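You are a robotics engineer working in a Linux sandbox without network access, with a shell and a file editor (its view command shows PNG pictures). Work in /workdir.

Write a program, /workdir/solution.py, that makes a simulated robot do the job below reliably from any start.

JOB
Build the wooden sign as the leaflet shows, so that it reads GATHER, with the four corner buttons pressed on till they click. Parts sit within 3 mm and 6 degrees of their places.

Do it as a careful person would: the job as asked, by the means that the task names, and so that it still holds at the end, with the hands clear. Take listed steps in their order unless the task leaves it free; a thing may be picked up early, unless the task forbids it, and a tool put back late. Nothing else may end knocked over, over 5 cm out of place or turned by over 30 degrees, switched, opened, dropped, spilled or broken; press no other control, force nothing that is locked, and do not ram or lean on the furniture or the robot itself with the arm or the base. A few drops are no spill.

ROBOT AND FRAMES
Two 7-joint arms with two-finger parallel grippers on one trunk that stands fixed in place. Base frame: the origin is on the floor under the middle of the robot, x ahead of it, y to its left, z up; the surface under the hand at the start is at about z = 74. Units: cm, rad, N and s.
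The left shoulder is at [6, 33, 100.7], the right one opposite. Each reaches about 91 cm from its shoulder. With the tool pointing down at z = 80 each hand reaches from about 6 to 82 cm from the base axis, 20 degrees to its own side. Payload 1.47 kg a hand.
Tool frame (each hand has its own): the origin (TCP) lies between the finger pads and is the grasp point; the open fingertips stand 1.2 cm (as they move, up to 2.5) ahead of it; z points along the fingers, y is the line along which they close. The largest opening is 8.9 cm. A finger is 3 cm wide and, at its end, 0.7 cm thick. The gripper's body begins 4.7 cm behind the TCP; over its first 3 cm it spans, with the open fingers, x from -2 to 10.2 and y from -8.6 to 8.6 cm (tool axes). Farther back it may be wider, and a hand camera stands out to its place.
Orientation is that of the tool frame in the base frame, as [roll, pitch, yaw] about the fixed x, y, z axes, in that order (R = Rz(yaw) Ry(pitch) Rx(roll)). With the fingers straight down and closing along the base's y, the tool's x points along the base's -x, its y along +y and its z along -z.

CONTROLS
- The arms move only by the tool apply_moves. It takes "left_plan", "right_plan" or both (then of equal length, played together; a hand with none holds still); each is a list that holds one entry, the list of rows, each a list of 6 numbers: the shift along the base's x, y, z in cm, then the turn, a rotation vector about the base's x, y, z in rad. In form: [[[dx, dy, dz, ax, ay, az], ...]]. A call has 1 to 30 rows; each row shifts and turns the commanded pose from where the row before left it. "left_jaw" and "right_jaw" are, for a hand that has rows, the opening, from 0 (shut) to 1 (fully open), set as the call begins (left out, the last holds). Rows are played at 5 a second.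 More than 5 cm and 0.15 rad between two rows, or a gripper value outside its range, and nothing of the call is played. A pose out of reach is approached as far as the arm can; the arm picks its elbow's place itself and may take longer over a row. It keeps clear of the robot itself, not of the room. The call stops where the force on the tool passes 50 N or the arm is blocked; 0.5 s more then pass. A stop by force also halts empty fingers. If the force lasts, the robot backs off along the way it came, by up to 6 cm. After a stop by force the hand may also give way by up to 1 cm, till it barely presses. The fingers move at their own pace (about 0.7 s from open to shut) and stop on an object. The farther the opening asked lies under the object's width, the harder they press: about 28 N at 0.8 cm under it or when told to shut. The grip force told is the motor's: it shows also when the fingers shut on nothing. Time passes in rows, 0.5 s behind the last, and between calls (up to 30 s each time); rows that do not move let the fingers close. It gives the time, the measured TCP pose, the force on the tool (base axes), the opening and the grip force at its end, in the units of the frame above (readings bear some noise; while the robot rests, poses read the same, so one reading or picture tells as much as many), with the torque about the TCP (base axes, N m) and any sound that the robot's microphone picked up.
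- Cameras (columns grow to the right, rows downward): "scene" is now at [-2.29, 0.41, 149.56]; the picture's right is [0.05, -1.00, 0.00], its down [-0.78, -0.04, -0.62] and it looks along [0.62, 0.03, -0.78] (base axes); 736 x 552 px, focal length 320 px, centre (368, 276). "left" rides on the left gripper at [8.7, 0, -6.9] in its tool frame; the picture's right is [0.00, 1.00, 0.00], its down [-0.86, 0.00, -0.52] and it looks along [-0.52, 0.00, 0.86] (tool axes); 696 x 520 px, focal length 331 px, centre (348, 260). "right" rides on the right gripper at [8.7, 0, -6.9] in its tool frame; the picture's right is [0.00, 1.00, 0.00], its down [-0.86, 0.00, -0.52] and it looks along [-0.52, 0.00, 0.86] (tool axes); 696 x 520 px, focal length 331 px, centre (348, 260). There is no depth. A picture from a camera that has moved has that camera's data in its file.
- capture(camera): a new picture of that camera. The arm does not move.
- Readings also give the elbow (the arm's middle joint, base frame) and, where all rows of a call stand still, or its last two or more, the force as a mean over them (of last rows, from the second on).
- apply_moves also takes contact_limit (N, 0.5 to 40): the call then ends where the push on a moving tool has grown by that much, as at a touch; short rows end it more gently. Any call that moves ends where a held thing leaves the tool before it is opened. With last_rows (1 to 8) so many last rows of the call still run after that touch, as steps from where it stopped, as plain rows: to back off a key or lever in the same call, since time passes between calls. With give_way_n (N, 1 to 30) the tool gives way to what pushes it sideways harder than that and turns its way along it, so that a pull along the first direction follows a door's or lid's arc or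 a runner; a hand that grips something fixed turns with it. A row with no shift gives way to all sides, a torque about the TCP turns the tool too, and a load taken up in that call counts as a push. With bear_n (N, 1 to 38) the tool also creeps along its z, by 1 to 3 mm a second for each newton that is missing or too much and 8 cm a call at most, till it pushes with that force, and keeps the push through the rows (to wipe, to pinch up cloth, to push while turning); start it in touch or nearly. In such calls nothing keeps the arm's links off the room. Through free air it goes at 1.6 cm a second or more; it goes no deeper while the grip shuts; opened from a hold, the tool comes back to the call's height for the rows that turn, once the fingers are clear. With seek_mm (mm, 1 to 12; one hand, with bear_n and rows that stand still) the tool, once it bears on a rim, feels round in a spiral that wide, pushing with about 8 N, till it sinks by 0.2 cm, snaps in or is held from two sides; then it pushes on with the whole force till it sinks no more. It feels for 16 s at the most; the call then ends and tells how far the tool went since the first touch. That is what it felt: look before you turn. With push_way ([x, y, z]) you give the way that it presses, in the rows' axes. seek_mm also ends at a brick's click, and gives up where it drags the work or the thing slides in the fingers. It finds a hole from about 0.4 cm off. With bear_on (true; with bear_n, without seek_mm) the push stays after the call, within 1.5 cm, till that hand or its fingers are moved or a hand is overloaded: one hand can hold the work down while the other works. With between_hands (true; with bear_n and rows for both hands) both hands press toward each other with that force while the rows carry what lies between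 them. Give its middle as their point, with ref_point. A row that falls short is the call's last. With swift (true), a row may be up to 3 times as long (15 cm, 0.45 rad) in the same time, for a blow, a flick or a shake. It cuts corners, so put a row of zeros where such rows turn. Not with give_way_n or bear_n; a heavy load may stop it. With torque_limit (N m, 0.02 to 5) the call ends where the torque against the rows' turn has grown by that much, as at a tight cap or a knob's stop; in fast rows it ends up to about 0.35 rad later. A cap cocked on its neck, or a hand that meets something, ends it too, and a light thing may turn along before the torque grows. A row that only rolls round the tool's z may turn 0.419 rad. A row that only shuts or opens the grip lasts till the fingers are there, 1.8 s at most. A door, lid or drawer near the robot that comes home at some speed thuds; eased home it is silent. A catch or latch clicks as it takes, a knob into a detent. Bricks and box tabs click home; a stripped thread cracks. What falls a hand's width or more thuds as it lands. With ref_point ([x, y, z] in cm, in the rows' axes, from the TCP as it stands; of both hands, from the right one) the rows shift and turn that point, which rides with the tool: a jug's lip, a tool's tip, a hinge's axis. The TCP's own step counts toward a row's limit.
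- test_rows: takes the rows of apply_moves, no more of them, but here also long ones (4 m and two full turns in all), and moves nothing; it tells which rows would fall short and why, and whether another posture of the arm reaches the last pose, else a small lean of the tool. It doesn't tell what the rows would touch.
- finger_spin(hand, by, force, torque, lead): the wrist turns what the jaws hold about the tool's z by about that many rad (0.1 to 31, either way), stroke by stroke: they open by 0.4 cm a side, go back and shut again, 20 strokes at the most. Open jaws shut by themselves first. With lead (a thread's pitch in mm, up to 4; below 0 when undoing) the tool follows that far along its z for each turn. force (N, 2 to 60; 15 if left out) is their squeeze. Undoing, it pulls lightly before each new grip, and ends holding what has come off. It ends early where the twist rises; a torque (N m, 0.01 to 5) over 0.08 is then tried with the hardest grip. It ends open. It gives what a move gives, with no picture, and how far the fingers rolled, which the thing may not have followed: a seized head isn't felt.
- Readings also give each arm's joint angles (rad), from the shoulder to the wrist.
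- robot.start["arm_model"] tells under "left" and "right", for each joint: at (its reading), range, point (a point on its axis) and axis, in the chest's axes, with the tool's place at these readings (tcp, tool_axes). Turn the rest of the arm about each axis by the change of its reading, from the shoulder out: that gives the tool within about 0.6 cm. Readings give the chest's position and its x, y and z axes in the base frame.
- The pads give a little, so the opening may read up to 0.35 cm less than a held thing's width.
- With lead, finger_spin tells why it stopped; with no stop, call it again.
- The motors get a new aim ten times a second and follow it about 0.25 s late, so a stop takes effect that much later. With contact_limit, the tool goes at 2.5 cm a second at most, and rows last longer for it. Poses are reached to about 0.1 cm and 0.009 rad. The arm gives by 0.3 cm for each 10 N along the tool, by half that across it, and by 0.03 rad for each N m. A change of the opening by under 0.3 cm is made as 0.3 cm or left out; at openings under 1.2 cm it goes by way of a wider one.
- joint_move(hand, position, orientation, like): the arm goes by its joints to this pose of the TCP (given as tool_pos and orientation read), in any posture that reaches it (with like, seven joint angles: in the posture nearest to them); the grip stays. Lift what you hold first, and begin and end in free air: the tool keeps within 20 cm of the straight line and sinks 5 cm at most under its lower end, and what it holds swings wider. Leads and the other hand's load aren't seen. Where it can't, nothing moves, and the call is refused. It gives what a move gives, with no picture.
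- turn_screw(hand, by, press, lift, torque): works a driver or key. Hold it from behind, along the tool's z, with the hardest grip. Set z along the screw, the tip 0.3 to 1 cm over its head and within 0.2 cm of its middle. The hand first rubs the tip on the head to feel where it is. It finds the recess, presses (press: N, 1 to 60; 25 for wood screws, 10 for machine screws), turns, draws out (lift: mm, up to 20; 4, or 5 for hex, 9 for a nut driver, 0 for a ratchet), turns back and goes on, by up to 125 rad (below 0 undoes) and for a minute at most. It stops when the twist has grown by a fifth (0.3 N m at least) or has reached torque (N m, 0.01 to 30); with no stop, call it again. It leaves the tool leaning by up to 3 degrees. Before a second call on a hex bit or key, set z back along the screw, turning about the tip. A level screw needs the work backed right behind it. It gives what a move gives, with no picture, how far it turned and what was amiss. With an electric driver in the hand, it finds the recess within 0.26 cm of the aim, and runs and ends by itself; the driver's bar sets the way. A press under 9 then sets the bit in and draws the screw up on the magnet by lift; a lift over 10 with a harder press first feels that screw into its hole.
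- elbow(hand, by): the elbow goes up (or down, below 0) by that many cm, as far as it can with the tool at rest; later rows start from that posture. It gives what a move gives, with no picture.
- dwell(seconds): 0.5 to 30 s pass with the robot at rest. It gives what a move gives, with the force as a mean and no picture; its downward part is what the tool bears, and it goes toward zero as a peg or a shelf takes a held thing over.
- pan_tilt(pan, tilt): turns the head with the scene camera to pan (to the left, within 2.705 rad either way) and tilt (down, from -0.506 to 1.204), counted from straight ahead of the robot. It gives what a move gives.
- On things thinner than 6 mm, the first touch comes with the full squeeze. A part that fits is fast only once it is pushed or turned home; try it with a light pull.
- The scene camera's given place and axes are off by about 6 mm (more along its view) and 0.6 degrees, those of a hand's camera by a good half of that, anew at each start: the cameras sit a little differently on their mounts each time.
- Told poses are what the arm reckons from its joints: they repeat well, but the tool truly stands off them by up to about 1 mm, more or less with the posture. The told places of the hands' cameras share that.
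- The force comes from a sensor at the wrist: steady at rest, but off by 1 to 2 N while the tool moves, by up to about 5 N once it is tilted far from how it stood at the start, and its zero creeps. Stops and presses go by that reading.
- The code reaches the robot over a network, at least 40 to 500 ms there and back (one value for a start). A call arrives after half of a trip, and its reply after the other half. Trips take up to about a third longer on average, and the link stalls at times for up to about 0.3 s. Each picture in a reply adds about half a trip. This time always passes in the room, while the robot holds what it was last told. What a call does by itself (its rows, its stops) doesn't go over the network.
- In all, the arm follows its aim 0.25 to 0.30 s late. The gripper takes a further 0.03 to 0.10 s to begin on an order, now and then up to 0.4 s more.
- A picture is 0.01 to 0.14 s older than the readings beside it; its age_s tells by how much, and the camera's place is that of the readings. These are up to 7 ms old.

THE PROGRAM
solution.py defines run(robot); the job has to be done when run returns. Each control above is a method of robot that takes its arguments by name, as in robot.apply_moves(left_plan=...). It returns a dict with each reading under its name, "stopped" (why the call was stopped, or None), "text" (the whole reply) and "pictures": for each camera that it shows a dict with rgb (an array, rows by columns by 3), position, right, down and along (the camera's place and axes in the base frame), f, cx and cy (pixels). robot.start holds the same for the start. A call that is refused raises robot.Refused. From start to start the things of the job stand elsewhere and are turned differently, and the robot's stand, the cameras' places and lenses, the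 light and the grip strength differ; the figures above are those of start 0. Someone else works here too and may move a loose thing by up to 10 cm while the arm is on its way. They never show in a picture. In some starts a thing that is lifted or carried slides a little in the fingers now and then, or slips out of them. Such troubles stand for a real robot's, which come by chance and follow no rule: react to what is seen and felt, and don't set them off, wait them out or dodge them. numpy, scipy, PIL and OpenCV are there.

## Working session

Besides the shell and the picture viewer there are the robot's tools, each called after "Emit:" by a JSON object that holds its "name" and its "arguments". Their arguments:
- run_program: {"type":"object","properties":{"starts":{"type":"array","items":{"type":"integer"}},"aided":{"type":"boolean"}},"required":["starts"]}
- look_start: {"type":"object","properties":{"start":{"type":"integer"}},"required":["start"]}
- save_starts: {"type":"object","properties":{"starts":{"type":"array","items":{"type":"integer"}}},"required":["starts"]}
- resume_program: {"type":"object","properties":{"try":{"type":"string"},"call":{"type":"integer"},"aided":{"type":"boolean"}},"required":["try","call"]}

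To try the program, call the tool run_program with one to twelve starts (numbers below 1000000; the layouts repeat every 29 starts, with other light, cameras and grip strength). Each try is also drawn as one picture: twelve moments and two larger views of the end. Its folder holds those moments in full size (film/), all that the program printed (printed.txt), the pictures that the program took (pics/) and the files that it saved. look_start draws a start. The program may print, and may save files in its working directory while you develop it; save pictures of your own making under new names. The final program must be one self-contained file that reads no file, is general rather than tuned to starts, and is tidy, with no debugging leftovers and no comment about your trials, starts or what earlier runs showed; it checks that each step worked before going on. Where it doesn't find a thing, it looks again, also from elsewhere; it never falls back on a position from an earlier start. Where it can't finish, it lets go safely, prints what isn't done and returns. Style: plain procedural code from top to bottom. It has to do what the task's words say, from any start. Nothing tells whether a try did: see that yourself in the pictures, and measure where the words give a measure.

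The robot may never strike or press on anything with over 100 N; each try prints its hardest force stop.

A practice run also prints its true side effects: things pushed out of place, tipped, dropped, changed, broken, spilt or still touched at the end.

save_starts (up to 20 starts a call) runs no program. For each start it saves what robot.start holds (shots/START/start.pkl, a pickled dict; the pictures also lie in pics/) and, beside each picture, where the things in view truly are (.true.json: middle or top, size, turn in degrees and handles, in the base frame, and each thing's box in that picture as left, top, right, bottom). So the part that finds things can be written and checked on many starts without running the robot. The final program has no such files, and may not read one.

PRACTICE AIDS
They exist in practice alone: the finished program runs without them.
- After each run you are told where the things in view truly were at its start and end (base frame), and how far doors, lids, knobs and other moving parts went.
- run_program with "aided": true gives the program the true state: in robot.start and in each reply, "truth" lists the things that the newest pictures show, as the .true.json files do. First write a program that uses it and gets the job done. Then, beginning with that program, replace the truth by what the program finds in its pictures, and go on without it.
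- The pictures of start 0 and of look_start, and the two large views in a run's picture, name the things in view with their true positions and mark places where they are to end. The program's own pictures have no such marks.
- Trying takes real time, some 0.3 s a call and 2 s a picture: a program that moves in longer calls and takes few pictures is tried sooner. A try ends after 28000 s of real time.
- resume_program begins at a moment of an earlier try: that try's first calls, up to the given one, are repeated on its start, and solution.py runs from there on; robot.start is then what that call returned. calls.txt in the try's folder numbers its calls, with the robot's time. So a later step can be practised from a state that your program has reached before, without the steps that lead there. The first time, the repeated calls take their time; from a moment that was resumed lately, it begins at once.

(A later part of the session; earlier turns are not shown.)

```bash
cd /workdir && cat src/5_move.py src/6_plan.py
```

```text
# ---------------------------------------------------------------- moving the arms

STILL = [0.0] * 6
WIDEST = 8.9
TOUCH = 12    # N; a push that tells of a touch even with the tool tilted far
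STEP, TURN_STEP = 0.1, np.radians(0.5)    # the finest steps that the arms make


def reading(hand, name):
    return now['reading'][f'{hand}_{name}']


def tool(hand):
    return frame(reading(hand, 'tool_pos'), Rotation.from_euler('xyz', reading(hand, 'orientation')).as_rotvec())


def raised(T, height):
    return flat(0, 0, height) @ T


def shoulder(hand):
    return np.array([6, 33 * SIDE[hand], 100.7])


def nearer_hand(T):
    return 'left' if T[1, 3] > 0 else 'right'


def bearing(hand, T):
    return np.arctan2(*(T[:3, 3] - shoulder(hand))[1::-1])


def strain(hand, T):
    """How awkward a tool pose is for the arm: 0 is easy, infinite is out of reach or too near the
    wall on the left. The elbow swings outward as the hand rolls inward."""
    wrist = T[:3, 3] - 24.7 * T[:3, 2]
    x, y, z = (wrist - shoulder(hand)) @ T[:3, :3]
    stretch, roll = np.hypot(np.hypot(x, y) - 7.6, z), np.arctan2(y, x)
    if not 18 < stretch < 63.6 or abs(roll) > 2.6 or SIDE[hand] * T[1, 3] < -22:
        return np.inf
    gripper = T[1, 3] + max(8 * abs(T[1, 1]), 10.5 * T[1, 0] + 2 * abs(T[1, 1]))
    elbow = 32.3 + 0.4 * wrist[1] + 11 * np.clip(-roll, 0, 1.2) if hand == 'left' else -np.inf
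    past_wall = max(gripper, wrist[1] + 7, elbow) - now['wall']
    if past_wall > 1:
        return np.inf
    return max(0, stretch - 61.5) * 0.5 + max(0, abs(roll) - 2.1) * 2 + max(0, past_wall + 2) * 0.3


def within_reach(hand, T):
    """The pose, drawn toward the shoulder and away from the wall as far as the arm needs."""
    back = np.array([np.cos(bearing(hand, T)), np.sin(bearing(hand, T)), 0])
    shifts = [frame(-d * way) for d in range(25) for way in (back, np.array([0, SIDE[hand], 0]))]
    return next((shift @ T for shift in shifts if strain(hand, shift @ T) < 0.7), T)


def rows_to(hand, goal, pace):
    """Rows along a straight line, turning the way round that the wrist allows."""
    start = tool(hand)
    first, last = angle_of(start) + np.pi, angle_of(goal) + np.pi
    joint = SIDE[hand] * reading(hand, 'joint angles')[6]
    roll = wrap(first - bearing(hand, start))
    if abs(roll) > 2.5:
        roll = joint + wrap(roll - joint)
    swing = bearing(hand, goal) + wrap(last - bearing(hand, goal)) - bearing(hand, start) - roll
    upright = flat(0, 0, 0, -first) @ start
    lean, shift = turn_of(flat(0, 0, 0, -last) @ goal @ inv(upright)), goal[:3, 3] - start[:3, 3]
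    count = int(max(norm(shift), 33 * np.hypot(swing, norm(lean))) / pace) + 1
    turns = [flat(0, 0, 0, first + swing * s) @ frame(turn=lean * s) @ upright for s in np.linspace(0, 1, count + 1)]
    return [np.r_[shift / count, turn_of(b @ inv(a))] for a, b in zip(turns, turns[1:])]


def play(hand, rows, opening=None, **options):
    """Plays the rows and lets the arm settle; tells whether nothing stopped it."""
    rows = [[float(value) for value in row] for row in rows] + [STILL] * 2
    if opening is not None:
        options[hand + '_jaw'] = float(min(opening / WIDEST, 1))
    for first in range(0, len(rows), 30):
        now['reading'] = now['robot'].apply_moves(**{hand + '_plan': [rows[first:first + 30]]}, **options)
        now['clicks'] += bool(re.search('heard.*(snap|click)', now['reading']['text']))
        if now['reading']['stopped']:
            return False
    return True


def travel(hand, goal, opening=None, pace=4.4, **options):
    """Tells whether the tool got there."""
    play(hand, rows_to(hand, goal, pace), opening, **options)
    return norm((tool(hand) - goal)[:3, 3]) < 0.5 and norm(turn_of(tool(hand) @ inv(goal))) < 0.03


def rise(hand, height, pace=1.5, **options):
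    """Goes straight up, or down, by a whole number of steps."""
    count = int(abs(height) / pace) + 1
    return play(hand, [(0, 0, round(height / STEP) * STEP / count, 0, 0, 0)] * count, **options)


def set_jaw(hand, opening):
    now['reading'] = now['robot'].apply_moves(**{hand + '_plan': [[STILL]], hand + '_jaw': float(min(opening / WIDEST, 1))})
    play(hand, [])


def rest(hand):
    """Takes an empty hand up and out of the way, with the elbow high again."""
    place = pointing((36, 44 * SIDE[hand], 102), 0.3 * SIDE[hand], 0.2)
    clear = pose(now['table'])[2, 3] + 12 - tool(hand)[2, 3]
    if clear > 0:
        rise(hand, clear, 3)
    travel(hand, place, WIDEST)
    try:
        now['reading'] = now['robot'].joint_move(
            hand=hand, position=place[:3, 3].tolist(), like=[0, -0.7, 0, 2.5, 0, 1.1, 0],
            orientation=Rotation.from_matrix(place[:3, :3]).as_euler('xyz').tolist())
    except now['robot'].Refused:
        pass


def look(hand):
    view = make_view(hand, now['robot'].capture(camera=hand)['pictures'][hand], reading(hand, 'grip_width'))
    for part in parts:
        if part['state'] == 'held' and part['parent']['hand'] == hand:
            part['parent'] = view
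    return view


def look_from(hand, x, y, height, heading, tilt):
    """Takes a picture with the camera at this place over the table; y and heading are to the hand's own side."""
    T = pointing((0, 0, 0), heading * SIDE[hand], tilt)
    T[:3, 3] = on_table(x, y * SIDE[hand])[:3, 3] + height * UP - (T @ MOUNT)[:3, 3]
    travel(hand, within_reach(hand, T), WIDEST)
    return look(hand)


def tour(stations):
    """Pictures of the table from these stations, taken by one hand after the other."""
    views = []
    for hand in HANDS:
        views += [look_from(hand, *station) for station in stations]
        rest(hand)
    return views


OVERVIEW = [(52, 47, 36, 0.2, 0.4), (74, 42, 33, 0, 0.54), (70, 12, 34, -0.3, 0.54), (50, 14, 30, -0.3, 0.3)]
ALL_ROUND = [(55, 20, 24, 1.3, 0), (60, 12, 22, 0.9, 0.6), (58, 4, 24, -2, 0.1), (56, 22, 22, -1.8, 0.7)]
CLOSER = [(50, 50, 22, 0.8, 0.1), (70, 50, 22, 0.5, 0.5), (80, 30, 24, 0, 0.7), (72, 8, 22, -0.4, 0.6),
          (58, 28, 20, -1.2, 0.3), (48, 8, 22, -1.2, 0.1)]


def examine(part, place):
    """Looks at this place from four sides; tells whether the part lies there."""
    hand, views = nearer_hand(on_table(*place)), []
    spot = on_table(*place, bearing(hand, on_table(*place)))
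    for heading in (-2, -0.7, 0.7, 2):
        poses = [spot @ frame(turn=(0, -tilt, 0)) @ pointing((0, 0, 14), heading) @ flat(6, 0) for tilt in (0, 0.3, 0.6)]
        T = next((T for T in poses if strain(hand, T) < 0.7), within_reach(hand, poses[int(place[0] > 70) * 2]))
        if strain(hand, T) < np.inf:
            travel(hand, T, WIDEST)
            views.append(look(hand))
    rest(hand)
    return len(views) > 1 and fit_anyhow(views, part, place)


def hunt(views, part):
    """Examines the place where the part was last noted, and then those where its colour shows."""
    last = pose(part)
    places = [place for place in [last[:2, 3]] + stray_places(views, part) if at_cells(now['top'], place)]
    if not any(examine(part, place) for place in places):
        lay(part, last)
        part['state'] = 'lost'


def take_stock(views, doubted=None):
    """Brings the noted places of the loose parts up to date, looking closer for any that is missing or doubted."""
    for part in by_size():
        if part['state'] == 'loose' and home_in(nearest_views(views, part), part, False) < 0.45:
            part['state'] = 'lost'
    for again in (False, True):
        if again and in_state('lost'):
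            views = views + tour(CLOSER)
        for part in by_size():
            if part['state'] == 'lost':
                search(views, part)
        for part in parts[1:]:
            if part['state'] == 'lost' or part is doubted and not again:
                hunt(views, part)


def survey():
    now['mounts'] = {hand: node(MOUNT, (0.5, 0.5, 0.5, 0.01, 0.01, 0.01)) for hand in HANDS}
    views = tour(OVERVIEW + ALL_ROUND)
    map_table(views)
    calibrate(views)
    take_stock(views)
    fixed = np.uint8(~now['bare'] & (distance_to(covered(in_state('loose', 'astray'))) > 2.5))
    now['off limits'] = cv2.morphologyEx(fixed, cv2.MORPH_OPEN, np.ones((4, 4))) | (now['top'] == 0)


# ---------------------------------------------------------------- planning grips and places

CARRY = 6.2    # height of a carried part's underside over the table


def make_slots():
    """The leaflet's steps: a kind of part, its place on the backer, and the heights over that
    place at which it meets a pin or a neighbour's edge on its way down."""
    slots = [('white slat', flat(0, 0, 0.85), [0.9]),
             ('teal slat', flat(0, 5, 0.85, np.pi), [3.55, 1]), ('teal slat', flat(0, -5, 0.85), [3.55, 1])]
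    slots += [('long rail', flat(0, y, 1.85), [2.55]) for y in (6.5, -6.5)]
    slots += [('short rail', flat(x, 0, 1.85, np.pi / 2), [1.75, 0.8]) for x in (-15, 15)]
    slots += [('button', flat(x, y, 3.45), [0.95]) for x, y in POSTS]
    slots += [(letter, flat(x, 0, 1.85), [0.72]) for letter, x in zip('GATHER', LETTER_PLACES)]
    return [dict(kind=kind, place=place, ledges=ledges) for kind, place, ledges in slots]


def ways_round(kind):
    """The turns of a part that leave it fitting its place."""
    if kind == 'button':
        return np.linspace(0, 2 * np.pi, 16, endpoint=False)
    return [0, np.pi] if 'rail' in kind else [0]


def grip_pose(kind, offset, heading, tilt):
    """The tool in the part's frame, with the fingertips just clear of the part's underside."""
    tip = fingertip(2 * SHAPES[kind]['half'][1])
    ahead = 1.5 * (np.cos(tilt) - 1 + min(tilt / 0.8, 1)) - tip * np.sin(tilt)
    height = (0.4 if 'slat' in kind else 0.5) + 1.5 * np.sin(tilt) + tip * np.cos(tilt)
    return flat(offset, 0, 0, heading) @ pointing((ahead, 0, height), 0, tilt)


def hand_points(opening):
    """Points all over the gripper and its camera."""
    clouds = []
    for low, high in [*hand_boxes(opening), box(3.3, 2.2, -11, -5.5, 7.2)]:
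        counts = np.clip((high - np.array(low)) / 0.25 + 1, 2, (10, 4, 3)).astype(int)
        clouds.append(lattice(*[np.linspace(*ends) for ends in zip(low, high, counts)]))
    return np.vstack(clouds)


def gap(points, but):
    """The least room between these points, coming straight down, and the parts other than `but`."""
    least = 9.0
    points = points[points[:, 2] < pose(now['table'])[2, 3] + 6]
    for part in in_state('loose', 'placed'):
        if part is not but and len(points):
            local, boxes = apply(inv(pose(part)), points)[:, None], SHAPES[part['kind']]['boxes']
            beside = np.maximum(boxes[:, 0] - local, local - boxes[:, 1])[..., :2].max(2)
            least = min(least, np.maximum(beside, 3 * (local[..., 2] - boxes[:, 1, 2])).min())
    return least


def body_points(kind, step=1.2):
    half = SHAPES[kind]['half'] * (0.8 if kind == 'button' else 1)
    return lattice(*[np.linspace(-h, h, int(2 * h / step) + 2) for h in half], [0])


def overhang(points):
    """How far these points reach over things that stand on the table or beyond its back and sides."""
    beyond = points[points[:, 0] > 48]
    return at_cells(distance_to(now['off limits'] == 0), beyond).max(initial=0)


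def grip_choices(kind):
    """Rows of how far along the part, which way round, how far tilted and how far askew the fingers may take it."""
    if is_long(kind):
        return lattice(np.arange(-10, 10.1), (0, np.pi), (0, 0.3), [0])
    tilts = (0, 0.25, 0.5, 0.7, 0.9, 1.05)
    if kind == 'short rail':
        return lattice((-4, -2, 0, 2, 4), (0, np.pi), tilts, np.arange(-4, 5) * np.pi / 12)
    rows = lattice((-0.8, 0, 0.8), (0, np.pi), tilts, np.arange(-6, 6) * np.pi / 12)
    return rows[(rows[:, 0] == 0) | (rows[:, 2] == 0)]


def grips(part):
    """The ways in which a hand can take the part as it lies, the best first. A grip is askew
    if the closing fingers have to swing the part round; such a one only serves to fetch it."""
    kind, T, found = part['kind'], pose(part), []
    half = SHAPES[kind]['half']
    for offset, heading, tilt, skew in grip_choices(kind):
        pivot = flat(offset if kind == 'short rail' else 0, 0)
        held, hold = pivot @ flat(0, 0, 0, skew) @ inv(pivot), grip_pose(kind, offset, heading, tilt)
        askew, width = bool(skew) and kind != 'button', 2 * half[1]
        cost = 2 * tilt + abs(offset) / half[0] * 1.3 + part['failures'] * np.random.rand() / 2
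        if askew and kind in OUTLINES:
            width, cost = 2 * half @ (abs(np.sin(skew)), np.cos(skew)), cost + 2 + abs(np.sin(2 * skew))
        elif askew:
            width, cost = width / np.cos(skew) + 2.3 * abs(np.tan(skew)), cost + 2 + abs(skew)
        for hand in HANDS:
            effort = max(strain(hand, T @ held @ hold), strain(hand, raised(T @ held @ hold, CARRY)))
            if effort < np.inf:
                found.append(dict(part=part, hand=hand, held=held, hold=hold, askew=askew, width=width, cost=cost + effort))
    return sorted(found, key=lambda grip: grip['cost'])


def crowding(grip):
    """The cost of the neighbours being close to the fingers; sets how wide these open."""
    if 'crowding' not in grip:
        part = grip['part']
        held = pose(part) @ grip['held']
        points = apply(held @ grip['hold'], hand_points(min(grip['width'] + 0.6, WIDEST)))
        room = gap(points, part)
        grip['opening'] = min(grip['width'] + 0.6 + np.clip(room, 0, 0.6), WIDEST)
        grip['crowding'] = 5 * max(0, 0.5 - room) + 0.3 * overhang(points) if room > 0 else np.inf
        if grip['askew']:
            swung = apply(held, body_points(part['kind']))
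            grip['crowding'] += 3 * max(0, 0.4 - gap(swung, part)) + 3 * overhang(swung)
    return grip['crowding']


def letting_go(grip, seat):
    """How far over its seat the part must be let go for the opening fingers to clear the sign."""
    points = apply(seat @ grip['hold'], hand_points(grip['width'] + 0.7))
    return next((drop for drop in (0, 0.3, 0.7, 1.0, 1.4) if gap(points + drop * UP, grip['part']) > 0.12), np.inf)


def plan_fitting(slot):
    """The best grip, with `seat` and `drop`, that takes a loose part straight to the slot."""
    backer, options = parts[0], []
    for part in in_state('loose'):
        if part['kind'] == slot['kind']:
            for grip in grips(part):
                for way in ways_round(slot['kind']):
                    place = slot['place'] @ flat(0, 0, 0, way)
                    effort = strain(grip['hand'], pose(backer) @ place @ grip['hold'])
                    if effort < np.inf and not grip['askew']:
                        options.append((grip['cost'] + effort, grip, place))
    best, least = None, 12
    for cost, grip, place in sorted(options, key=lambda option: option[0]):
        if cost < least and cost + crowding(grip) < least:
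            drop = letting_go(grip, pose(backer) @ place)
            if cost + crowding(grip) + 2 * drop < least:
                best, least = dict(grip, place=place, drop=drop), cost + crowding(grip) + 2 * drop
    return best


def free_spots(part, hands):
    """Costs and poses of places with room for the part and the fingers, in easy reach of one of the hands."""
    kind = part['kind']
    room = distance_to(covered(in_state('loose', 'astray'), part) | now['off limits'] | now['keep clear'])
    spots = lattice(np.arange(38, 76, 1.0), np.arange(-70, 78, 1.0), np.arange(0, np.pi, np.pi / 24))
    far = np.min([norm(spots[:, :2] - shoulder(hand)[:2], axis=1) for hand in hands], 0)
    spots, far = (values[(far < 69) & (at_cells(room, spots) > 1.5)] for values in (spots, far))
    fingers = lattice((-1.5, 0, 1.5), np.array([-1, 1]) * (SHAPES[kind]['half'][1] + 0.9), [0])
    least = np.full(len(spots), 2.5)
    for x, y, _ in np.vstack([body_points(kind), fingers]):
        cos, sin = np.cos(spots[:, 2]), np.sin(spots[:, 2])
        least = np.minimum(least, at_cells(room, spots[:, :2] + np.c_[x * cos - y * sin, x * sin + y * cos]))
    costs = 2 * (2.5 - least) + 0.03 * norm(spots[:, :2] - pose(part)[:2, 3], axis=1) + 0.1 * np.maximum(far - 62, 0)
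    spots, costs = spots[least > 1], (costs + 0.3 * np.random.rand(len(costs)))[least > 1]
    picks = np.argsort(costs)[np.unique(np.linspace(0, 1, 400, endpoint=False) ** 3 * len(costs) // 1).astype(int)[:len(costs)]]
    return [(costs[i], on_table(*spots[i, :2], spots[i, 2] + way)) for i in picks for way in (0, np.pi)]


def plan_parking(part, hands):
    """The best grip, with `spot`, that takes the part to where one of these hands can take it up again."""
    spots = free_spots(part, hands)
    best, least = None, 15
    for grip in grips(part):
        for cost, spot in spots:
            if grip['cost'] + cost >= least or grip['cost'] + cost + crowding(grip) >= least:
                break
            cost += grip['cost'] + crowding(grip) + strain(grip['hand'], spot @ grip['hold'])
            cost += 0.1 * abs(wrap(angle_of(spot) - angle_of(pose(part))))
            if cost < least:
                best, least = dict(grip, spot=spot), cost
    return best


def plan_nudge(part):
    """A hand, a pose for its shut fingertips on the part's top, and a shift into the open or toward the robot."""
    kind, T, options = part['kind'], pose(part), []
    body = apply(T, body_points(kind))
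    for offset, heading, tilt in lattice(np.arange(-2, 3) * (SHAPES[kind]['half'][0] // 4),
                                         np.arange(16) * np.pi / 8, (0, 0.4, 0.8, 1.1)):
        lowest = (-1.5 * (tilt > 0), 0, fingertip(0))
        at = T @ pointing((offset, 0, SHAPES[kind]['height']), heading, tilt) @ inv(frame(lowest))
        for hand in HANDS:
            if strain(hand, at) < np.inf and gap(apply(at, hand_points(0)), part) > 0.05:
                options.append((strain(hand, at) + tilt + abs(offset) / 4, hand, at))
    if not options:
        return None
    _, hand, at = min(options, key=lambda option: option[0])

    def merit(shift):
        room = min(gap(body + shift, part), 2) + 5 * min(gap(body + shift / 4, part), 0) - overhang(body + shift)
        return room - 0.4 * max(norm((at[:3, 3] + shift - shoulder(hand))[:2]) - 66, 0) - strain(hand, frame(shift) @ at)

    shifts = [3.5 * np.array([np.cos(angle), np.sin(angle), 0]) for angle in np.arange(24) * np.pi / 12]
    return hand, at, max(shifts, key=merit)


def stray_grips(part):
    """The ways in which a hand can take a part that lies on its side, on its face or on other things."""
    kind, form, found = part['kind'], SHAPES[part['kind']], []
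    middle, spins = pose(part) @ form['middle'], [0]
    if kind == 'button':
        spins = np.arange(4) * np.pi / 8 if abs(middle[2, 2]) > 0.95 else [np.arctan2(middle[2, 1], middle[2, 0])]
    offsets = np.arange(-4, 5) * form['half'][0] / 6.5 if form['half'][0] > 7 else (-0.7, 0, 0.7)
    tilts = (-0.3, 0, 0.3) if form['half'][0] > 7 else (-0.6, -0.3, 0, 0.3, 0.6, 0.9, 1.05)
    for lying in [middle @ flat(0, 0, 0, spin) @ Q for spin in spins for Q in QUARTER_TURNS]:
        half = form['size'] @ abs(np.rint(inv(middle) @ lying)[:3, :3]) if kind != 'button' else form['size']
        if lying[2, 2] < 0.65 or half[1] > 3:
            continue
        for offset, tilt, shallow in lattice(offsets, tilts, (0, 0.3)):
            lift = max(0.6 * np.cos(tilt) + 1.5 * abs(np.sin(tilt)) + 0.35 - half[2], 0) + shallow
            at = lying @ pointing((offset, 0, lift), 0, tilt) @ flat(0, 0, 0.6 - fingertip(2 * half[1]))
            hand = min(HANDS, key=lambda hand: strain(hand, at) + 0.01 * (hand != nearer_hand(at)))
            if strain(hand, at) < np.inf:
                points = apply(at, hand_points(2 * half[1] + 0.8))
                room = min(gap(points, part), 3 * (points[:, 2].min() - pose(now['table'])[2, 3]))
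                cost = strain(hand, at) + 0.3 * abs(tilt) + abs(offset) / half[0] + 2 * shallow + 3 * max(0.5 - room, 0)
                if room > 0:
                    found.append(dict(part=part, hand=hand, at=at, up=lying[:3, 2], width=2 * half[1],
                                      opening=2 * half[1] + 0.8 + min(room, 1),
                                      cost=cost + part['failures'] * np.random.rand() / 4))
    return found


def plan_righting(part):
    """The grip, with `goal` for the tool, that sets a fallen part down in the open as nearly face up as it can."""
    form, options = SHAPES[part['kind']], []
    angles = lattice(np.arange(-7, 8) * 0.15, np.arange(-4, 8) * 0.15)
    leans = np.array([frame(turn=(side, 0, 0)) @ pointing((0, 0, 0), 0, tilt) for side, tilt in angles])
    for grip in stray_grips(part):
        turned_parts = leans @ inv(grip['at']) @ pose(part)
        underside = (turned_parts[:, 2, :3] @ form['edges'][:, :3].T).min(1) + turned_parts[:, 2, 3]
        floor = np.minimum((leans[:, 2, :3] @ hand_points(grip['width'] + 0.8).T).min(1) - 0.1, underside)
        middles = (turned_parts @ form['middle'])[:, :3, 3]
        costs = 3 * np.arccos(turned_parts[:, 2, 2].clip(-1, 1)) + 0.3 * (underside - floor) + abs(angles) @ (0.4, 0.2)
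        costs[(underside - floor > 1.5) | (middles[:, 2] - floor > 3.2)] = np.inf
        i = costs.argmin()
        options.append((grip['cost'] + costs[i], grip, flat(*-middles[i, :2], -floor[i]) @ leans[i]))
    best, least = None, 30
    spots = {hand: free_spots(part, [hand]) for hand in HANDS}
    for cost, grip, hold in sorted(options, key=lambda option: option[0])[:30]:
        for spot_cost, spot in spots[grip['hand']]:
            total = cost + spot_cost / 2 + strain(grip['hand'], spot @ hold) + strain(grip['hand'], raised(spot @ hold, 8))
            if total < least:
                points = apply(spot @ hold, hand_points(grip['width'] + 0.8))
                if gap(points, part) > 0.5 and overhang(points) == 0:
                    best, least = dict(grip, goal=spot @ hold), total
    return best


def swept(start, end):
    """The cells over which the backer slides from one spot to another."""
    grid = np.zeros(CELLS.shape[:2], np.uint8)
    for s in np.linspace(0, 1, 12):
        paint(grid, footprint('backer', start + s * (end - start)))
    return grid


def in_the_way(site, room=1.8):
    start = spot_of(pose(parts[0]))
    path, end = distance_to(swept(start, site)), distance_to(swept(site, site))
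    beside = distance_to(swept(start, start))
    blocking = []
    for part in in_state('loose'):
        if part is not parts[0]:
            points = apply(pose(part), body_points(part['kind']))
            margin = min(1.0, at_cells(beside, points).min() - 0.3)
            if at_cells(path, points).min() <= max(margin, 0) or at_cells(end, points).min() < room:
                blocking.append(part)
    return blocking


def choose_site(slots):
    """A spot for the backer at which the hands reach every slot, with little to clear away first."""
    start, options = spot_of(pose(parts[0])), []
    edge_room = distance_to(now['off limits'])
    hands = []
    for slot in slots:
        mine = sorted((part for part in in_state('loose') if part['kind'] == slot['kind']), key=lambda part: -pose(part)[1, 3])
        hands.append(HANDS if slot['kind'] == 'long rail' or not mine else [nearer_hand(pose(mine[0]))])
    for site in lattice(np.arange(46, 68, 1.0), np.arange(-14, 19, 2.0), np.radians([-100, -90, -80])):
        T = on_table(*site)
        if at_cells(edge_room, apply(T, body_points('backer', 4))).min() < 1.5:
            continue
        far = np.array([{hand: norm((T @ slot['place'])[:2, 3] - shoulder(hand)[:2]) for hand in HANDS} for slot in slots])
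        if max(min(each.values()) for each in far) < 69:
            excess = [min(each[hand] for hand in mine) - 68.5 for each, mine in zip(far, hands)]
            cost = np.clip(np.array(excess) / 5, 0, 1).sum() + 0.01 * norm(site[:2] - start[:2]) + abs(site[2] + np.pi / 2)
            options.append((cost, site))
    best, least = None, np.inf
    for cost, site in sorted(options, key=lambda option: option[0]):
        if cost >= least:
            break
        cost += sum(1.5 if 'slat' in part['kind'] else 1 if is_long(part['kind']) else 0.6 for part in in_the_way(site))
        if cost < least:
            best, least = site, cost
    return best
```

```bash
cd /workdir && cat src/7_work.py; cat dev/debug.py dev/inject.py dev/ex.py dev/mk.sh dev/show.py
```

```text
# ---------------------------------------------------------------- taking, carrying and putting down

def close_on(hand, part, hold, opening):
    """Looks at the part from afar and from close by, and shuts the fingers on it.
    Gives the tool's pose then, or None if the part or the way down to it was not as expected."""
    travel(hand, within_reach(hand, raised(pose(part) @ hold, 13)), WIDEST)
    if home_in([look(hand)], part, False) < 0.4:
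        return None
    over = SHAPES[part['kind']]['boxes'][:, 1, 2].max() + 0.4
    if not travel(hand, raised(pose(part) @ hold, over), opening, 2.5):
        return None
    view = look(hand)
    fit([view], [part], [part], (6, 3, 1.5))
    lay(part, pose(part))
    if agreement([view], part, not is_long(part['kind'])) < 0.4:
        return None
    skew = frame((tool(hand) - pose(view))[:3, 3])
    travel(hand, skew @ raised(pose(part) @ hold, over))
    if not rise(hand, (skew @ pose(part) @ hold - tool(hand))[2, 3], 0.3, contact_limit=TOUCH):
        return None
    set_jaw(hand, 0)
    return inv(skew) @ tool(hand)


def holding(grip):
    return reading(grip['hand'], 'grip_width') > 0.6


def pick_up(grip):
    hand, part = grip['hand'], grip['part']
    at = close_on(hand, part, grip['held'] @ grip['hold'], grip['opening'])
    if at is None:
        return False
    squarely = abs(reading(hand, 'grip_width') - 2 * SHAPES[part['kind']]['half'][1]) < 0.3
    if not (holding(grip) and (squarely or grip['askew'])):
        set_jaw(hand, grip['opening'])
        return False
    x, _, z = (inv(at) @ pose(part) @ grip['held'] @ grip['hold'])[:3, 3]
    rehang(part, node(at, ARM, hand=hand), frame((x, 0, z)) @ inv(grip['hold']), GRIPPED)
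    part['state'] = 'held'
    return rise(hand, CARRY) and holding(grip)


def carry(grip, end):
    """Carries the part till the tool is at `end`, turning it only near the robot's middle."""
    hand, start = grip['hand'], tool(grip['hand'])
    far = 56 + 15 * np.arccos(-start[2, 2].clip(-1, 1))
    wide = 25 if is_long(grip['part']['kind']) else 45
    for T, sideways in ((start, 99), (start, wide), (end, wide), (end, 99)):
        stop = T.copy()
        stop[:2, 3] = min(T[0, 3], far), np.clip(T[1, 3], -sideways, sideways)
        if norm(stop - tool(hand)) > 1 or norm(turn_of(stop @ inv(tool(hand)))) > 0.1:
            travel(hand, stop, pace=3.5)
        if not holding(grip):
            return False
    return travel(hand, end, pace=3.5) and holding(grip)


def carry_over(grip, goal):
    """Brings the part over `goal`, at the height for carrying."""
    return carry(grip, raised(goal, pose(now['table'])[2, 3] + CARRY - goal[2, 3]) @ inv(grip['part']['home']))


def let_go(grip):
    set_jaw(grip['hand'], reading(grip['hand'], 'grip_width') + 0.8)


def put_down(grip, spot):
    """Sets the held part on the table; tells whether it lies there."""
    hand, part = grip['hand'], grip['part']
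    if not carry_over(grip, spot):
        return False
    if rise(hand, 0.6 - CARRY, 0.4, contact_limit=TOUCH):
        rise(hand, -0.7, 0.1, contact_limit=TOUCH / 2)
    height = (tool(hand) @ part['home'] - spot)[2, 3]
    if height > 0.8:
        rise(hand, CARRY - height)
        return False
    let_go(grip)
    lay(part, spot)
    rise(hand, 12, 3)
    set_jaw(hand, WIDEST)
    return home_in([look(hand)], part, grip['askew']) > 0.5


# ---------------------------------------------------------------- fitting a part to the sign

def seat_of(grip):
    """Where the part is to sit; the letters go by the white slat's pegs."""
    if grip['part']['kind'] in OUTLINES:
        return pose(parts[1]) @ inv(parts[1]['home']) @ grip['place']
    return pose(parts[0]) @ grip['place']


def watch(grip):
    """Sets the free hand's camera over its end of a long part's place."""
    hand = OTHER[grip['hand']]
    side = np.array([0, SIDE[hand], 0])
    target = max(apply(seat_of(grip), [(-14, 0, 2), (14, 0, 2)]), key=lambda point: point @ side)
    eye = target + 16 * side + (8, 0, 23)
    along = (target - eye) / norm(target - eye)
    right = np.cross((-1, 0, 0), along)
    C = frame(eye)
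    C[:3, :3] = np.c_[right / norm(right), np.cross(along, right / norm(right)), along]
    travel(hand, C @ inv(MOUNT))


def study(grip):
    """Fits the part and the sign to new pictures; tells whether both are borne out."""
    part, backer = grip['part'], parts[0]
    views = [look(grip['hand'])] + ([look(OTHER[grip['hand']])] if is_long(part['kind']) else [])
    things = [other for other in members(backer) if other is not part] + [part]
    fit(views, things, things + views, (6, 4, 2.5, 1.5, 1.5))
    lay(backer, pose(backer))
    return agreement(views, part) > 0.4 and agreement(views, backer) > 0.4


def correction(hand, part, goal):
    """The row, in whole steps of the arm, that brings the held part nearest to `goal`."""
    start, T = Rotation.from_matrix(tool(hand)[:3, :3]), pose(part)
    wanted = turn_of(goal @ inv(T)) * (1, 1, part['kind'] != 'button')
    steps = wrap((Rotation.from_rotvec(wanted) * start).as_euler('xyz') - start.as_euler('xyz')) / TURN_STEP
    steps = np.rint(steps) * (abs(steps) > 0.6)
    turn = Rotation.from_euler('xyz', start.as_euler('xyz') + steps * TURN_STEP) * start.inv()
    tcp = pose(part['parent'])[:3, 3]
    steps = (goal[:3, 3] - tcp - turn.apply(T[:3, 3] - tcp)) / STEP
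    return np.r_[np.rint(steps) * (abs(steps) > 0.55) * STEP, turn.as_rotvec()]


def line_up(grip, height):
    """Brings the part, as last studied, to `height` over its seat, and looks and corrects till it is there."""
    hand, part = grip['hand'], grip['part']
    for _ in range(4):
        row = correction(hand, part, raised(seat_of(grip), height))
        if norm(row) < 1e-6:
            break
        count = int(max(norm(row[:3]), 20 * norm(row[3:]))) + 1
        play(hand, [row / count] * count)
        if not holding(grip) or not study(grip):
            return False
    return True


def height_of(grip):
    return (pose(grip['part']) - seat_of(grip))[2, 3]


def sink(grip, ledges):
    """Lowers the lined-up part, wiggling it past each ledge; tells whether it went all the way."""
    hand, part = grip['hand'], grip['part']
    circle = STEP * np.array([(1, 0), (1, 1), (0, 1), (-1, 1), (-1, 0), (-1, -1), (0, -1), (1, -1)])
    floor = 0.3 if part['kind'] == 'button' else grip['drop']
    path, start = [np.zeros(3)], height_of(grip)
    for step in range(1, int((start - floor) / STEP) + 2):
        if any(-0.45 < start - step * STEP - ledge < 0.1 for ledge in ledges):
            path += [np.r_[circle[(len(path) + k) % 8], -step * STEP] for k in range(4)]
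        else:
            path.append(np.array([0, 0, -step * STEP]))
    path.append(path[-1] * UP)
    play(hand, [np.r_[step, 0, 0, 0] for step in np.diff(path, axis=0)], contact_limit=12)
    return holding(grip) and study(grip) and misfit(part, raised(seat_of(grip), floor)) < 0.3


def press(grip, along, force):
    """Pushes the fitted part down with the shut fingertips, this far from its middle."""
    hand, kind = grip['hand'], grip['part']['kind']
    hold = grip_pose(kind, along, 0 if grip['hold'][0, 0] > 0 else np.pi, 0)
    hold[2, 3] = SHAPES[kind]['height'] + fingertip(0)
    goal = seat_of(grip) @ hold
    if travel(hand, raised(goal, 5), 0):
        travel(hand, raised(goal, 0.8), pace=0.4, contact_limit=force / 2)
        rise(hand, (goal - tool(hand))[2, 3] - 0.03 * force - 0.2, 0.1, contact_limit=force)
        travel(hand, raised(goal, 7), pace=1)
    set_jaw(hand, WIDEST)


def sits_well(grip):
    """Looks whether the part that was let go sits in its place."""
    part = grip['part']
    rehang(part, parts[0], grip['place'], (0.05, 0.05, 0.4, 0.05, 0.05, 0.02))
    part['state'] = 'placed'
    seen = study(grip) and misfit(part, seat_of(grip)) < 0.3
    rehang(part, parts[0], grip['place'], SEATED)
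    if not seen:
        part['state'] = 'lost'
    return seen


def see_home(grip):
    """With the hand over the part that was let go: presses it home if need be; tells whether it sits well."""
    kind = grip['part']['kind']
    if kind == 'button':
        for force in (25, 38):
            if now['clicks'] == grip['clicks']:
                press(grip, 0, force)
        grip['part']['clicked'] = now['clicks'] > grip['clicks']
    if sits_well(grip):
        return True
    for along in (-10, 10, 0) if is_long(kind) else (0,):
        press(grip, along, 8)
    return sits_well(grip)


def put_on(grip, slot):
    """Takes the held part to its slot and fits it; tells whether it sits there."""
    hand, kind = grip['hand'], slot['kind']
    if not carry_over(grip, seat_of(grip)):
        return False
    if is_long(kind):
        watch(grip)
    over = max(slot['ledges'][0] + 0.4, 1.9 if kind in OUTLINES else 0)
    for _ in range(4):
        if not study(grip) or not line_up(grip, over + 0.8) or not line_up(grip, over):
            return False
        if sink(grip, slot['ledges']):
            break
        if not holding(grip):
            return False
        rise(hand, over + 0.8 - height_of(grip), 0.3)
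    else:
        return False
    if kind == 'button':
        rise(hand, -1.1, 0.1, contact_limit=30)
    let_go(grip)
    rise(hand, 7, 1)
    set_jaw(hand, WIDEST)
    return see_home(grip)


# ---------------------------------------------------------------- setting things right

def free_hand(grip):
    """Sets down what the hand still holds; a part that has left it is noted as lost below it."""
    hand, part = grip['hand'], grip['part']
    for _ in range(3):
        if part['state'] == 'held' and holding(grip):
            rise(hand, max(pose(now['table'])[2, 3] + CARRY - (tool(hand) @ part['home'])[2, 3], 0), 0.3)
            spots = [spot for _, spot in free_spots(part, [hand]) if strain(hand, spot @ inv(part['home'])) < 1]
            if spots:
                put_down(grip, spots[0])
    if part['state'] == 'held':
        if holding(grip):
            rise(hand, -CARRY, 0.3, contact_limit=TOUCH)
            let_go(grip)
        lay(part, tool(hand) @ part['home'])
        part['state'] = 'lost'


def set_right(part):
    """Takes up a part that is astray and sets it down again, turned toward face up."""
    grip = plan_righting(part)
    part['failures'] += 1
    if grip is None:
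        nudge(part)
        return
    hand, before = grip['hand'], frame(2.5 * grip['up']) @ grip['at']
    if (travel(hand, raised(before, 8), grip['opening']) and travel(hand, before, pace=1.5, contact_limit=TOUCH)
            and travel(hand, grip['at'], pace=0.3, contact_limit=TOUCH)):
        set_jaw(hand, 0)
        held = inv(tool(hand)) @ pose(part)
        if holding(grip) and rise(hand, 8, 0.8):
            carry(grip, raised(grip['goal'], 8))
            if holding(grip):
                rise(hand, (grip['goal'] - tool(hand))[2, 3], 0.4, contact_limit=TOUCH)
        rehang(part, None, tool(hand) @ held, ANYHOW)
        set_jaw(hand, grip['opening'])
        travel(hand, tool(hand) @ flat(0, 0, -4), pace=0.7, contact_limit=TOUCH)
    rest(hand)
    part['state'] = 'lost'
    if not examine(part, pose(part)[:2, 3]):
        take_stock(tour(OVERVIEW), part)


def nudge(part):
    """Slides a part that no grip can take a little way, with the shut fingertips on its top."""
    plan = plan_nudge(part)
    if plan is not None:
        hand, at, shift = plan
        if travel(hand, raised(at, 8), 0) and travel(hand, raised(at, 0.6), pace=1, contact_limit=TOUCH):
            rise(hand, -0.8, 0.1, contact_limit=TOUCH)
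            travel(hand, frame(shift) @ tool(hand), pace=0.3, contact_limit=2 * TOUCH)
            rehang(part, None, frame((*(tool(hand) - at)[:2, 3], 0)) @ pose(part), ANYHOW)
        rest(hand)
    part['state'] = 'lost'
    take_stock(tour(OVERVIEW), part)


def on_its_pins(grip):
    """Whether a part that fell lies over its seat."""
    part, seat = grip['part'], seat_of(grip)
    seats = [raised(seat, (pose(part) - seat)[2, 3]) @ flat(0, 0, 0, way) for way in ways_round(part['kind'])]
    return part['state'] == 'astray' and pose(part)[2, 2] > 0.95 and min(misfit(part, T) for T in seats) < 0.3


def tidy_up(grip):
    """After a mishap: frees the hand, looks the table over again and lays flat what has fallen."""
    hand, part = grip['hand'], grip['part']
    part['failures'] += 1
    free_hand(grip)
    for each in HANDS:
        rest(each)
    take_stock(tour(OVERVIEW), part)
    if 'place' in grip and on_its_pins(grip):
        if is_long(part['kind']):
            watch(grip)
        travel(hand, raised(seat_of(grip) @ grip['hold'], 7), WIDEST)
        if not see_home(grip):
            take_stock(tour(OVERVIEW), part)
    for _ in range(10):
        for stray in in_state('astray')[:1]:
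            set_right(stray)


def park(part, hands):
    """Moves a loose part to a free place where one of these hands can take it, or else makes room round it."""
    grip = plan_parking(part, hands)
    if grip is None:
        nudge(part)
    elif pick_up(grip) and put_down(grip, grip['spot']):
        rest(grip['hand'])
    else:
        tidy_up(grip)


# ---------------------------------------------------------------- bringing the backer within reach

def draw_backer(site):
    """Slides the backer to the site, pinching a corner post and the peg beside it."""
    backer, options = parts[0], []
    for x, y, heading in lattice((-15, 15), (-3.3, 3.3), (0, np.pi)):
        hold = pointing((x, y, 1.05 + fingertip(7.2)), heading)
        room = gap(apply(pose(backer) @ hold, hand_points(7.9)), backer)
        for hand in HANDS:
            effort = strain(hand, pose(backer) @ hold) + strain(hand, on_table(*site) @ hold)
            options.append((effort + 5 * max(0, 0.4 - room) + 0.1 * y, hand, hold))
    cost, hand, hold = min(options, key=lambda option: option[0])
    at = close_on(hand, backer, hold, 8.1) if cost < np.inf else None
    if at is not None:
        if abs(reading(hand, 'grip_width') - 7.1) < 0.4:
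            goal = on_table(*site) @ inv(pose(backer)) @ tool(hand)
            travel(hand, raised(goal, (tool(hand) - goal)[2, 3]), pace=0.5, contact_limit=15)
            lay(backer, tool(hand) @ inv(at) @ pose(backer))
        set_jaw(hand, 8.1)
    rest(hand)


def prepare_site(slots):
    """Clears a place that both hands reach and draws the backer there; tells whether it lies well."""
    backer, site = parts[0], None
    for _ in range(30):
        if backer['state'] == 'loose' and site is None:
            site = choose_site(slots)
        if backer['state'] != 'loose' or site is None:
            return False
        start = spot_of(pose(backer))
        arrived = norm((start - site) * (1, 1, 15)) < 1.5
        if arrived:
            site = start
        now['keep clear'] = np.uint8((distance_to(swept(start, site)) < 0.5) | (distance_to(swept(site, site)) < 1.2))
        blocking = in_the_way(site, 0.8 if arrived else 1.8)
        if blocking:
            part = min(blocking, key=lambda part: (plan_parking(part, HANDS) is None, -SHAPES[part['kind']]['half'][0]))
            park(part, HANDS if is_long(part['kind']) else [nearer_hand(pose(part))])
        elif arrived:
            return True
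        else:
            draw_backer(site)
            take_stock(tour(OVERVIEW))
    return False


# ---------------------------------------------------------------- the job

def fill(slot):
    """Puts a part of the right kind in this slot; tells whether it did."""
    for _ in range(12):
        loose = [part for part in in_state('loose') if part['kind'] == slot['kind']]
        if not loose or parts[0]['state'] != 'loose':
            return False
        grip = plan_fitting(slot)
        if grip is None:
            park(min(loose, key=lambda part: part['failures']), [nearer_hand(pose(parts[0]) @ slot['place'])])
            continue
        grip['clicks'] = now['clicks']
        if not (pick_up(grip) and put_on(grip, slot)):
            tidy_up(grip)
        if grip['part']['state'] == 'placed':
            rest(grip['hand'])
            if is_long(slot['kind']):
                rest(OTHER[grip['hand']])
            return True
    return False


def run(robot):
    now.clear()
    now.update(robot=robot, reading=robot.start, wall=55, clicks=0, table=node(flat(0, 0, 74), (1e-4, 1e-4, 1, 0.001, 0.001, 1e-6)))
    slots = make_slots()
    parts[:] = [node(np.eye(4), LYING, kind=kind, state='lost', failures=0)
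                for kind in ['backer'] + [slot['kind'] for slot in slots]]
    for hand in HANDS:
        rest(hand)
    survey()
    if not prepare_site(slots):
        print('The backer could not be brought within reach.')
        return
    for slot in slots:
        if not fill(slot):
            print('Not done:', slot['kind'])
            return


# ================= development only
import pickle, time, traceback, copy
np.set_printoptions(precision=3, suppress=True, linewidth=200)
DBG = dict(n=0, log=[], truth=None, views=[], calls=0)
NAMES={'sign backer':'backer','white slat':'white slat','teal slat':'teal slat','long frame rail':'long rail','short frame rail':'short rail','gold corner button':'button','red letter':'G','orange letter':'A','yellow letter':'T','green letter':'H','blue letter':'E','purple letter':'R'}
OUT = open('dbg.txt', 'w')
def say(*a):
    print('%5.0f #%d' % (now['reading']['t'], DBG['calls']), *a, file=OUT, flush=True)
def brief(*a):
    say(*a); DBG.setdefault('brief', []).append(' '.join(str(x) for x in a))
def hook(name, after=None, before=None):
    f = globals()[name]
    def g(*a, **k):
        if before: before(*a, **k)
        r = f(*a, **k)
        if after: after(r, *a, **k)
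        return r
    globals()[name] = g
def a_view(v, hand, picture, opening):
    v['id'] = DBG['n']; DBG['n'] += 1; v['rgb'] = picture['rgb']
    cv2.imwrite('v%03d.png' % v['id'], picture['rgb'][..., ::-1])
    DBG['log'].append(dict(h=hand, pic={k: x for k, x in picture.items() if k != 'rgb'}, r={k: x for k, x in now['reading'].items() if k not in ('pictures', 'text', 'arm_model')}))
    DBG['views'] = DBG['views'][-1:] + [v]
hook('make_view', a_view)
def light(n, memo):
    if n is None: return None
    if id(n) not in memo:
        memo[id(n)] = {k: copy.deepcopy(x) for k, x in n.items() if k not in ('parent', 'slopes', 'grain', 'tint', 'rgb')}
        memo[id(n)]['parent'] = light(n['parent'], memo)
    return memo[id(n)]
def state():
    memo = {}
    return dict(parts=[light(p, memo) for p in parts], table=light(now['table'], memo), mounts={h: light(m, memo) for h, m in now['mounts'].items()}, tint=now.get('table tint'))
def a_look(v, hand): DBG['log'][-1]['state'] = state()
hook('look', a_look)
def a_play(r, hand, rows, opening=None, **o):
    R = now['reading']
    if R['stopped'] and 'left the tool' in R['stopped']: brief('  SLIP', [p['kind'] for p in parts if p['state'] == 'held'], R[hand + '_tool_pos'])
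    if R['stopped'] and 'blocked' in R['stopped']: brief('  BLOCKED', hand, R['stopped'][30:90])
    if not r or 'contact_limit' in o:
        say('  play', hand, len(rows), np.sum(rows, 0) if len(rows) else '', o, 'z', R[hand + '_tool_pos'][2], 'F', R[hand + '_wrist_force'], 'T', R[hand + '_torque'], 'w', R[hand + '_grip_width'], (R['stopped'] or '')[:75])
hook('play', a_play)
def a_travel(r, hand, goal, *a, **k):
    if not r: brief('  TRAVEL SHORT', hand, goal[:3, 3], (tool(hand) - goal)[:3, 3], turn_of(tool(hand) @ inv(goal)), reading(hand, 'joint angles'), now['reading']['stopped'])
hook('travel', a_travel)
hook('home_in', lambda r, views, part, any_: say('  home_in', part['kind'], 'v', [v['id'] for v in views], '%.2f' % r, spot_of(pose(part))) if len(views) == 1 or r < .55 else None)
hook('search', lambda r, views, part: say('  search', part['kind'], r, spot_of(pose(part))) if now.get('off limits') is not None or not r else None)
def b_pick(g):
    say('PICK', g['part']['kind'], g['hand'], spot_of(pose(g['part'])), 'hold', g['hold'][:3, 3], 'tilt %.2f' % np.arccos(-g['hold'][2, 2].clip(-1, 1)), 'askew', g['askew'], 'cost %.1f %.1f' % (g['cost'], g['crowding']), 'open %.1f' % g['opening'], 'spot' in g and spot_of(g['spot']), g.get('drop'))
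hook('pick_up', lambda r, g: (say if r else brief)('  picked' if r else 'PICK FAILED', g['part']['kind'], reading(g['hand'], 'grip_width'), reading(g['hand'], 'joint angles')), b_pick)
hook('put_down', lambda r, g, s: (say if r else brief)('  put_down', g['part']['kind'], r))
hook('tidy_up', None, lambda g: brief('TIDY', g['part']['kind'], g['part']['state']))
hook('choose_site', lambda r, s: say('SITE', r, spot_of(pose(parts[0])), [p['kind'] for p in in_the_way(r)] if r is not None else ''))
hook('draw_backer', lambda r, s: say('DRAWN', spot_of(pose(parts[0]))))
hook('survey', lambda r: say('SURVEY', pose(now['table'])[2], [m['shift'] for m in now['mounts'].values()], [p['kind'] for p in parts if p['state'] == 'lost']))
def a_study(r, g):
    p = g['part']; views = DBG['views'][-2:] if is_long(p['kind']) else DBG['views'][-1:]
    e = inv(seat_of(g)) @ pose(p)
    say('  study', r, 'v', [v['id'] for v in views], 'err', e[:3, 3], np.degrees(turn_of(e)).round(2), 'inhand', p['shift'][:3], np.degrees(p['shift'][3:]).round(2), 'agree %.2f %.2f' % (agreement(views, p), agreement(views, parts[0])), 'sign', spot_of(pose(parts[0])) * (1, 1, 57.296))
hook('study', a_study)
hook('sink', lambda r, g, e: None if r else brief('  SINK FAILED', g['part']['kind']))
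hook('sits_well', lambda r, g: None if r else brief('  NOT SEATED', g['part']['kind']))
hook('press', None, lambda g, a, f: brief('  PRESS', g['part']['kind'], a, f))
hook('put_on', lambda r, g, s: (say if r else brief)('  put_on', g['part']['kind'], r))
_run = run
def run(robot):
    for name in ('apply_moves', 'capture', 'joint_move', 'dwell'):
        def counted(*a, _f=getattr(robot, name), **k):
            DBG['calls'] += 1
            r = _f(*a, **k)
            if 'truth' in r and r.get('pictures'): DBG['truth'] = r['truth']
            for line in r.get('text', '').splitlines():
                if any(w in line.lower() for w in ('sound', 'click', 'thud', 'heard')): say('  SOUND', line, [k for k in r if 'sound' in k])
            return r
        setattr(robot, name, counted)
    t0 = time.process_time()
    try:
        _run(robot)
    except Exception:
        print(traceback.format_exc()[-900:])
    pickle.dump(DBG['log'], open('log.pkl', 'wb')); pickle.dump((DBG.get('exams'), now.get('off limits'), now.get('top')), open('exams.pkl', 'wb'))
    print('\n'.join(x[:110] for x in DBG.get('brief', [])[:10]))
    print('placed', sum(p['state'] == 'placed' for p in parts), 'pics', DBG['n'], 'cpu %.0f' % (time.process_time() - t0))

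def a_anyhow(r, views, part, place):
    T = pose(part); m = T @ SHAPES[part['kind']]['middle']
    DBG.setdefault('exams', []).append(dict(ids=[v['id'] for v in views], part=[i for i, p in enumerate(parts) if p is part][0], place=place, T=T, truth=DBG.get('truth'), ok=r))
    say('  EXAMINED', part['kind'], part['state'], 'v', [v['id'] for v in views], 'mid', m[:3, 3], 'up', T[:3, 2], 'agree %.2f' % agreement(views, part), [(t['centre'], t['tilt']) for t in DBG.get('truth') or [] if NAMES.get(t['name']) == part['kind'] and norm(np.array(t['centre'][:2]) - place) < 15])
hook('fit_anyhow', a_anyhow)
def a_right(g, part):
    if g is None: return brief('  NO RIGHTING PLAN', part['kind'])
    P = g['goal'] @ inv(g['at']) @ pose(part)
    say('RIGHTING', part['kind'], g['hand'], 'at', g['at'][:3, 3], 'z', g['at'][:3, 2], 'goal', g['goal'][:3, 3], 'z', g['goal'][:3, 2], 'tip %.0f -> %.0f' % (np.degrees(np.arccos(pose(part)[2, 2].clip(-1, 1))), np.degrees(np.arccos(P[2, 2].clip(-1, 1)))), 'cost %.1f' % g['cost'])
hook('plan_righting', a_right)
hook('plan_nudge', lambda r, p: brief('NUDGE', p['kind'], spot_of(pose(p)), r and (r[0], r[1][:3, 3], r[1][:3, 2], r[2])))
hook('set_jaw', lambda r, h, o: say('  jaw', h, o, reading(h, 'grip_width')) if o == 0 else None)
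import os
if os.path.exists('/workdir/dev/inject.py'): exec(open('/workdir/dev/inject.py').read())
# drops parts on purpose, to exercise the recovery
INJ = dict(rng=np.random.RandomState(), done=set(), n=0)
_carry_over = carry_over
def carry_over(grip, goal):
    part, rng, hand = grip['part'], INJ['rng'], grip['hand']
    chance = {'white slat': .3, 'teal slat': .3, 'long rail': .35, 'short rail': .35, 'button': .3}.get(part['kind'], .3)
    if 'place' not in grip or id(part) in INJ['done'] or INJ['n'] >= 5 or rng.rand() > chance:
        INJ['done'].add(id(part)) if 'place' in grip else None
        return _carry_over(grip, goal)
    INJ['done'].add(id(part)); INJ['n'] += 1
    small = SHAPES[part['kind']]['half'][0] < 3
    if rng.rand() < .5:
        mode = 'sign'
        _carry_over(grip, flat(*rng.uniform(-3, 3, 2)) @ goal @ flat(0, 0, 0, rng.uniform(-.5, .5)))
    else:
        mode = 'tumble'
        spots = [s for _, s in free_spots(part, [hand]) if strain(hand, s @ grip['hold']) < .1 and 50 < s[0, 3] < 62]
        if spots: _carry_over(grip, spots[0])
        if 'slat' not in part['kind']:
            travel(hand, raised(tool(hand), 1) @ frame(turn=(0, -rng.uniform(.7, 1.2), 0) if small else (rng.choice([-1, 1]) * rng.uniform(.6, 1.1), 0, 0)))
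    brief('INJECT', part['kind'], mode)
    set_jaw(hand, WIDEST); set_jaw(hand, 0)
    return False
__name__='x'; exec(open('dev/show.py').read())
import copy
def exams(run):
    return pickle.load(open(f'runs/{run}/exams.pkl','rb'))
def setup(run,e):
    ex,now['off limits'],now['top']=exams(run)
    V=[restore(run,i) for i in e['ids']]
    return V,parts[e['part']]
def exam_at(run,i): return [e for e in exams(run)[0] if i in e['ids']][0]
cd /workdir; cat src/[1-7]_*.py > solution.py; [ "$1" = final ] || cat dev/debug.py >> solution.py; python -m py_compile solution.py && wc -l solution.py
import sys
sys.path.insert(0,'dev')
exec(open('dev/off.py').read())
_L={}
def getlog(run):
    if run not in _L: _L[run]=pickle.load(open(f'runs/{run}/log.pkl','rb'))
    return _L[run]
def restore(run,i,after=0):
    """view i with the state as it was at view i+after"""
    import copy
    L=getlog(run); l=L[i]; st=copy.deepcopy(L[min(i+after,len(L)-1)]['state'])
    pic=dict(l['pic'],rgb=cv2.imread(f'runs/{run}/v{i:03d}.png')[...,::-1])
    now['mounts']=st['mounts'];now['table']=st['table'];now['table tint']=st['tint'];now['reading']=l['r']
    parts[:]=st['parts']
    v=make_view(l['h'],pic,l['r'][l['h']+'_grip_width']);v['rgb']=pic['rgb'];v['id']=i
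    for p in parts:
        if p['state']=='held' and p['parent']['hand']==l['h']: p['parent']=v
    return v
def crop(v,ps,centre,size,s):
    im=draw(v,ps,s); u=project(v,np.array([centre]))[0]*s
    x0=int(np.clip(u[0]-size/2,0,im.shape[1]-size));y0=int(np.clip(u[1]-size/2,0,im.shape[0]-size))
    return im[y0:y0+size,x0:x0+size]
def sheet(ims,cols):
    ims=list(ims)+[np.zeros_like(ims[0])]*(-len(ims)%cols)
    return np.vstack([np.hstack(ims[i:i+cols]) for i in range(0,len(ims),cols)])
if __name__=='__main__' and len(sys.argv)>2:
    ims=[]
    for a in sys.argv[2:]:
        v=restore(sys.argv[1],int(a.rstrip('r')))
        im=draw(v,[] if a.endswith('r') else [p for p in parts if p['state']!='lost'],1)
        cv2.putText(im,a,(5,20),0,.7,(0,0,255),2);ims.append(im)
    cv2.imwrite('/tmp/o.png',sheet(ims,min(len(ims),2 if len(ims)<5 else 3)))
```

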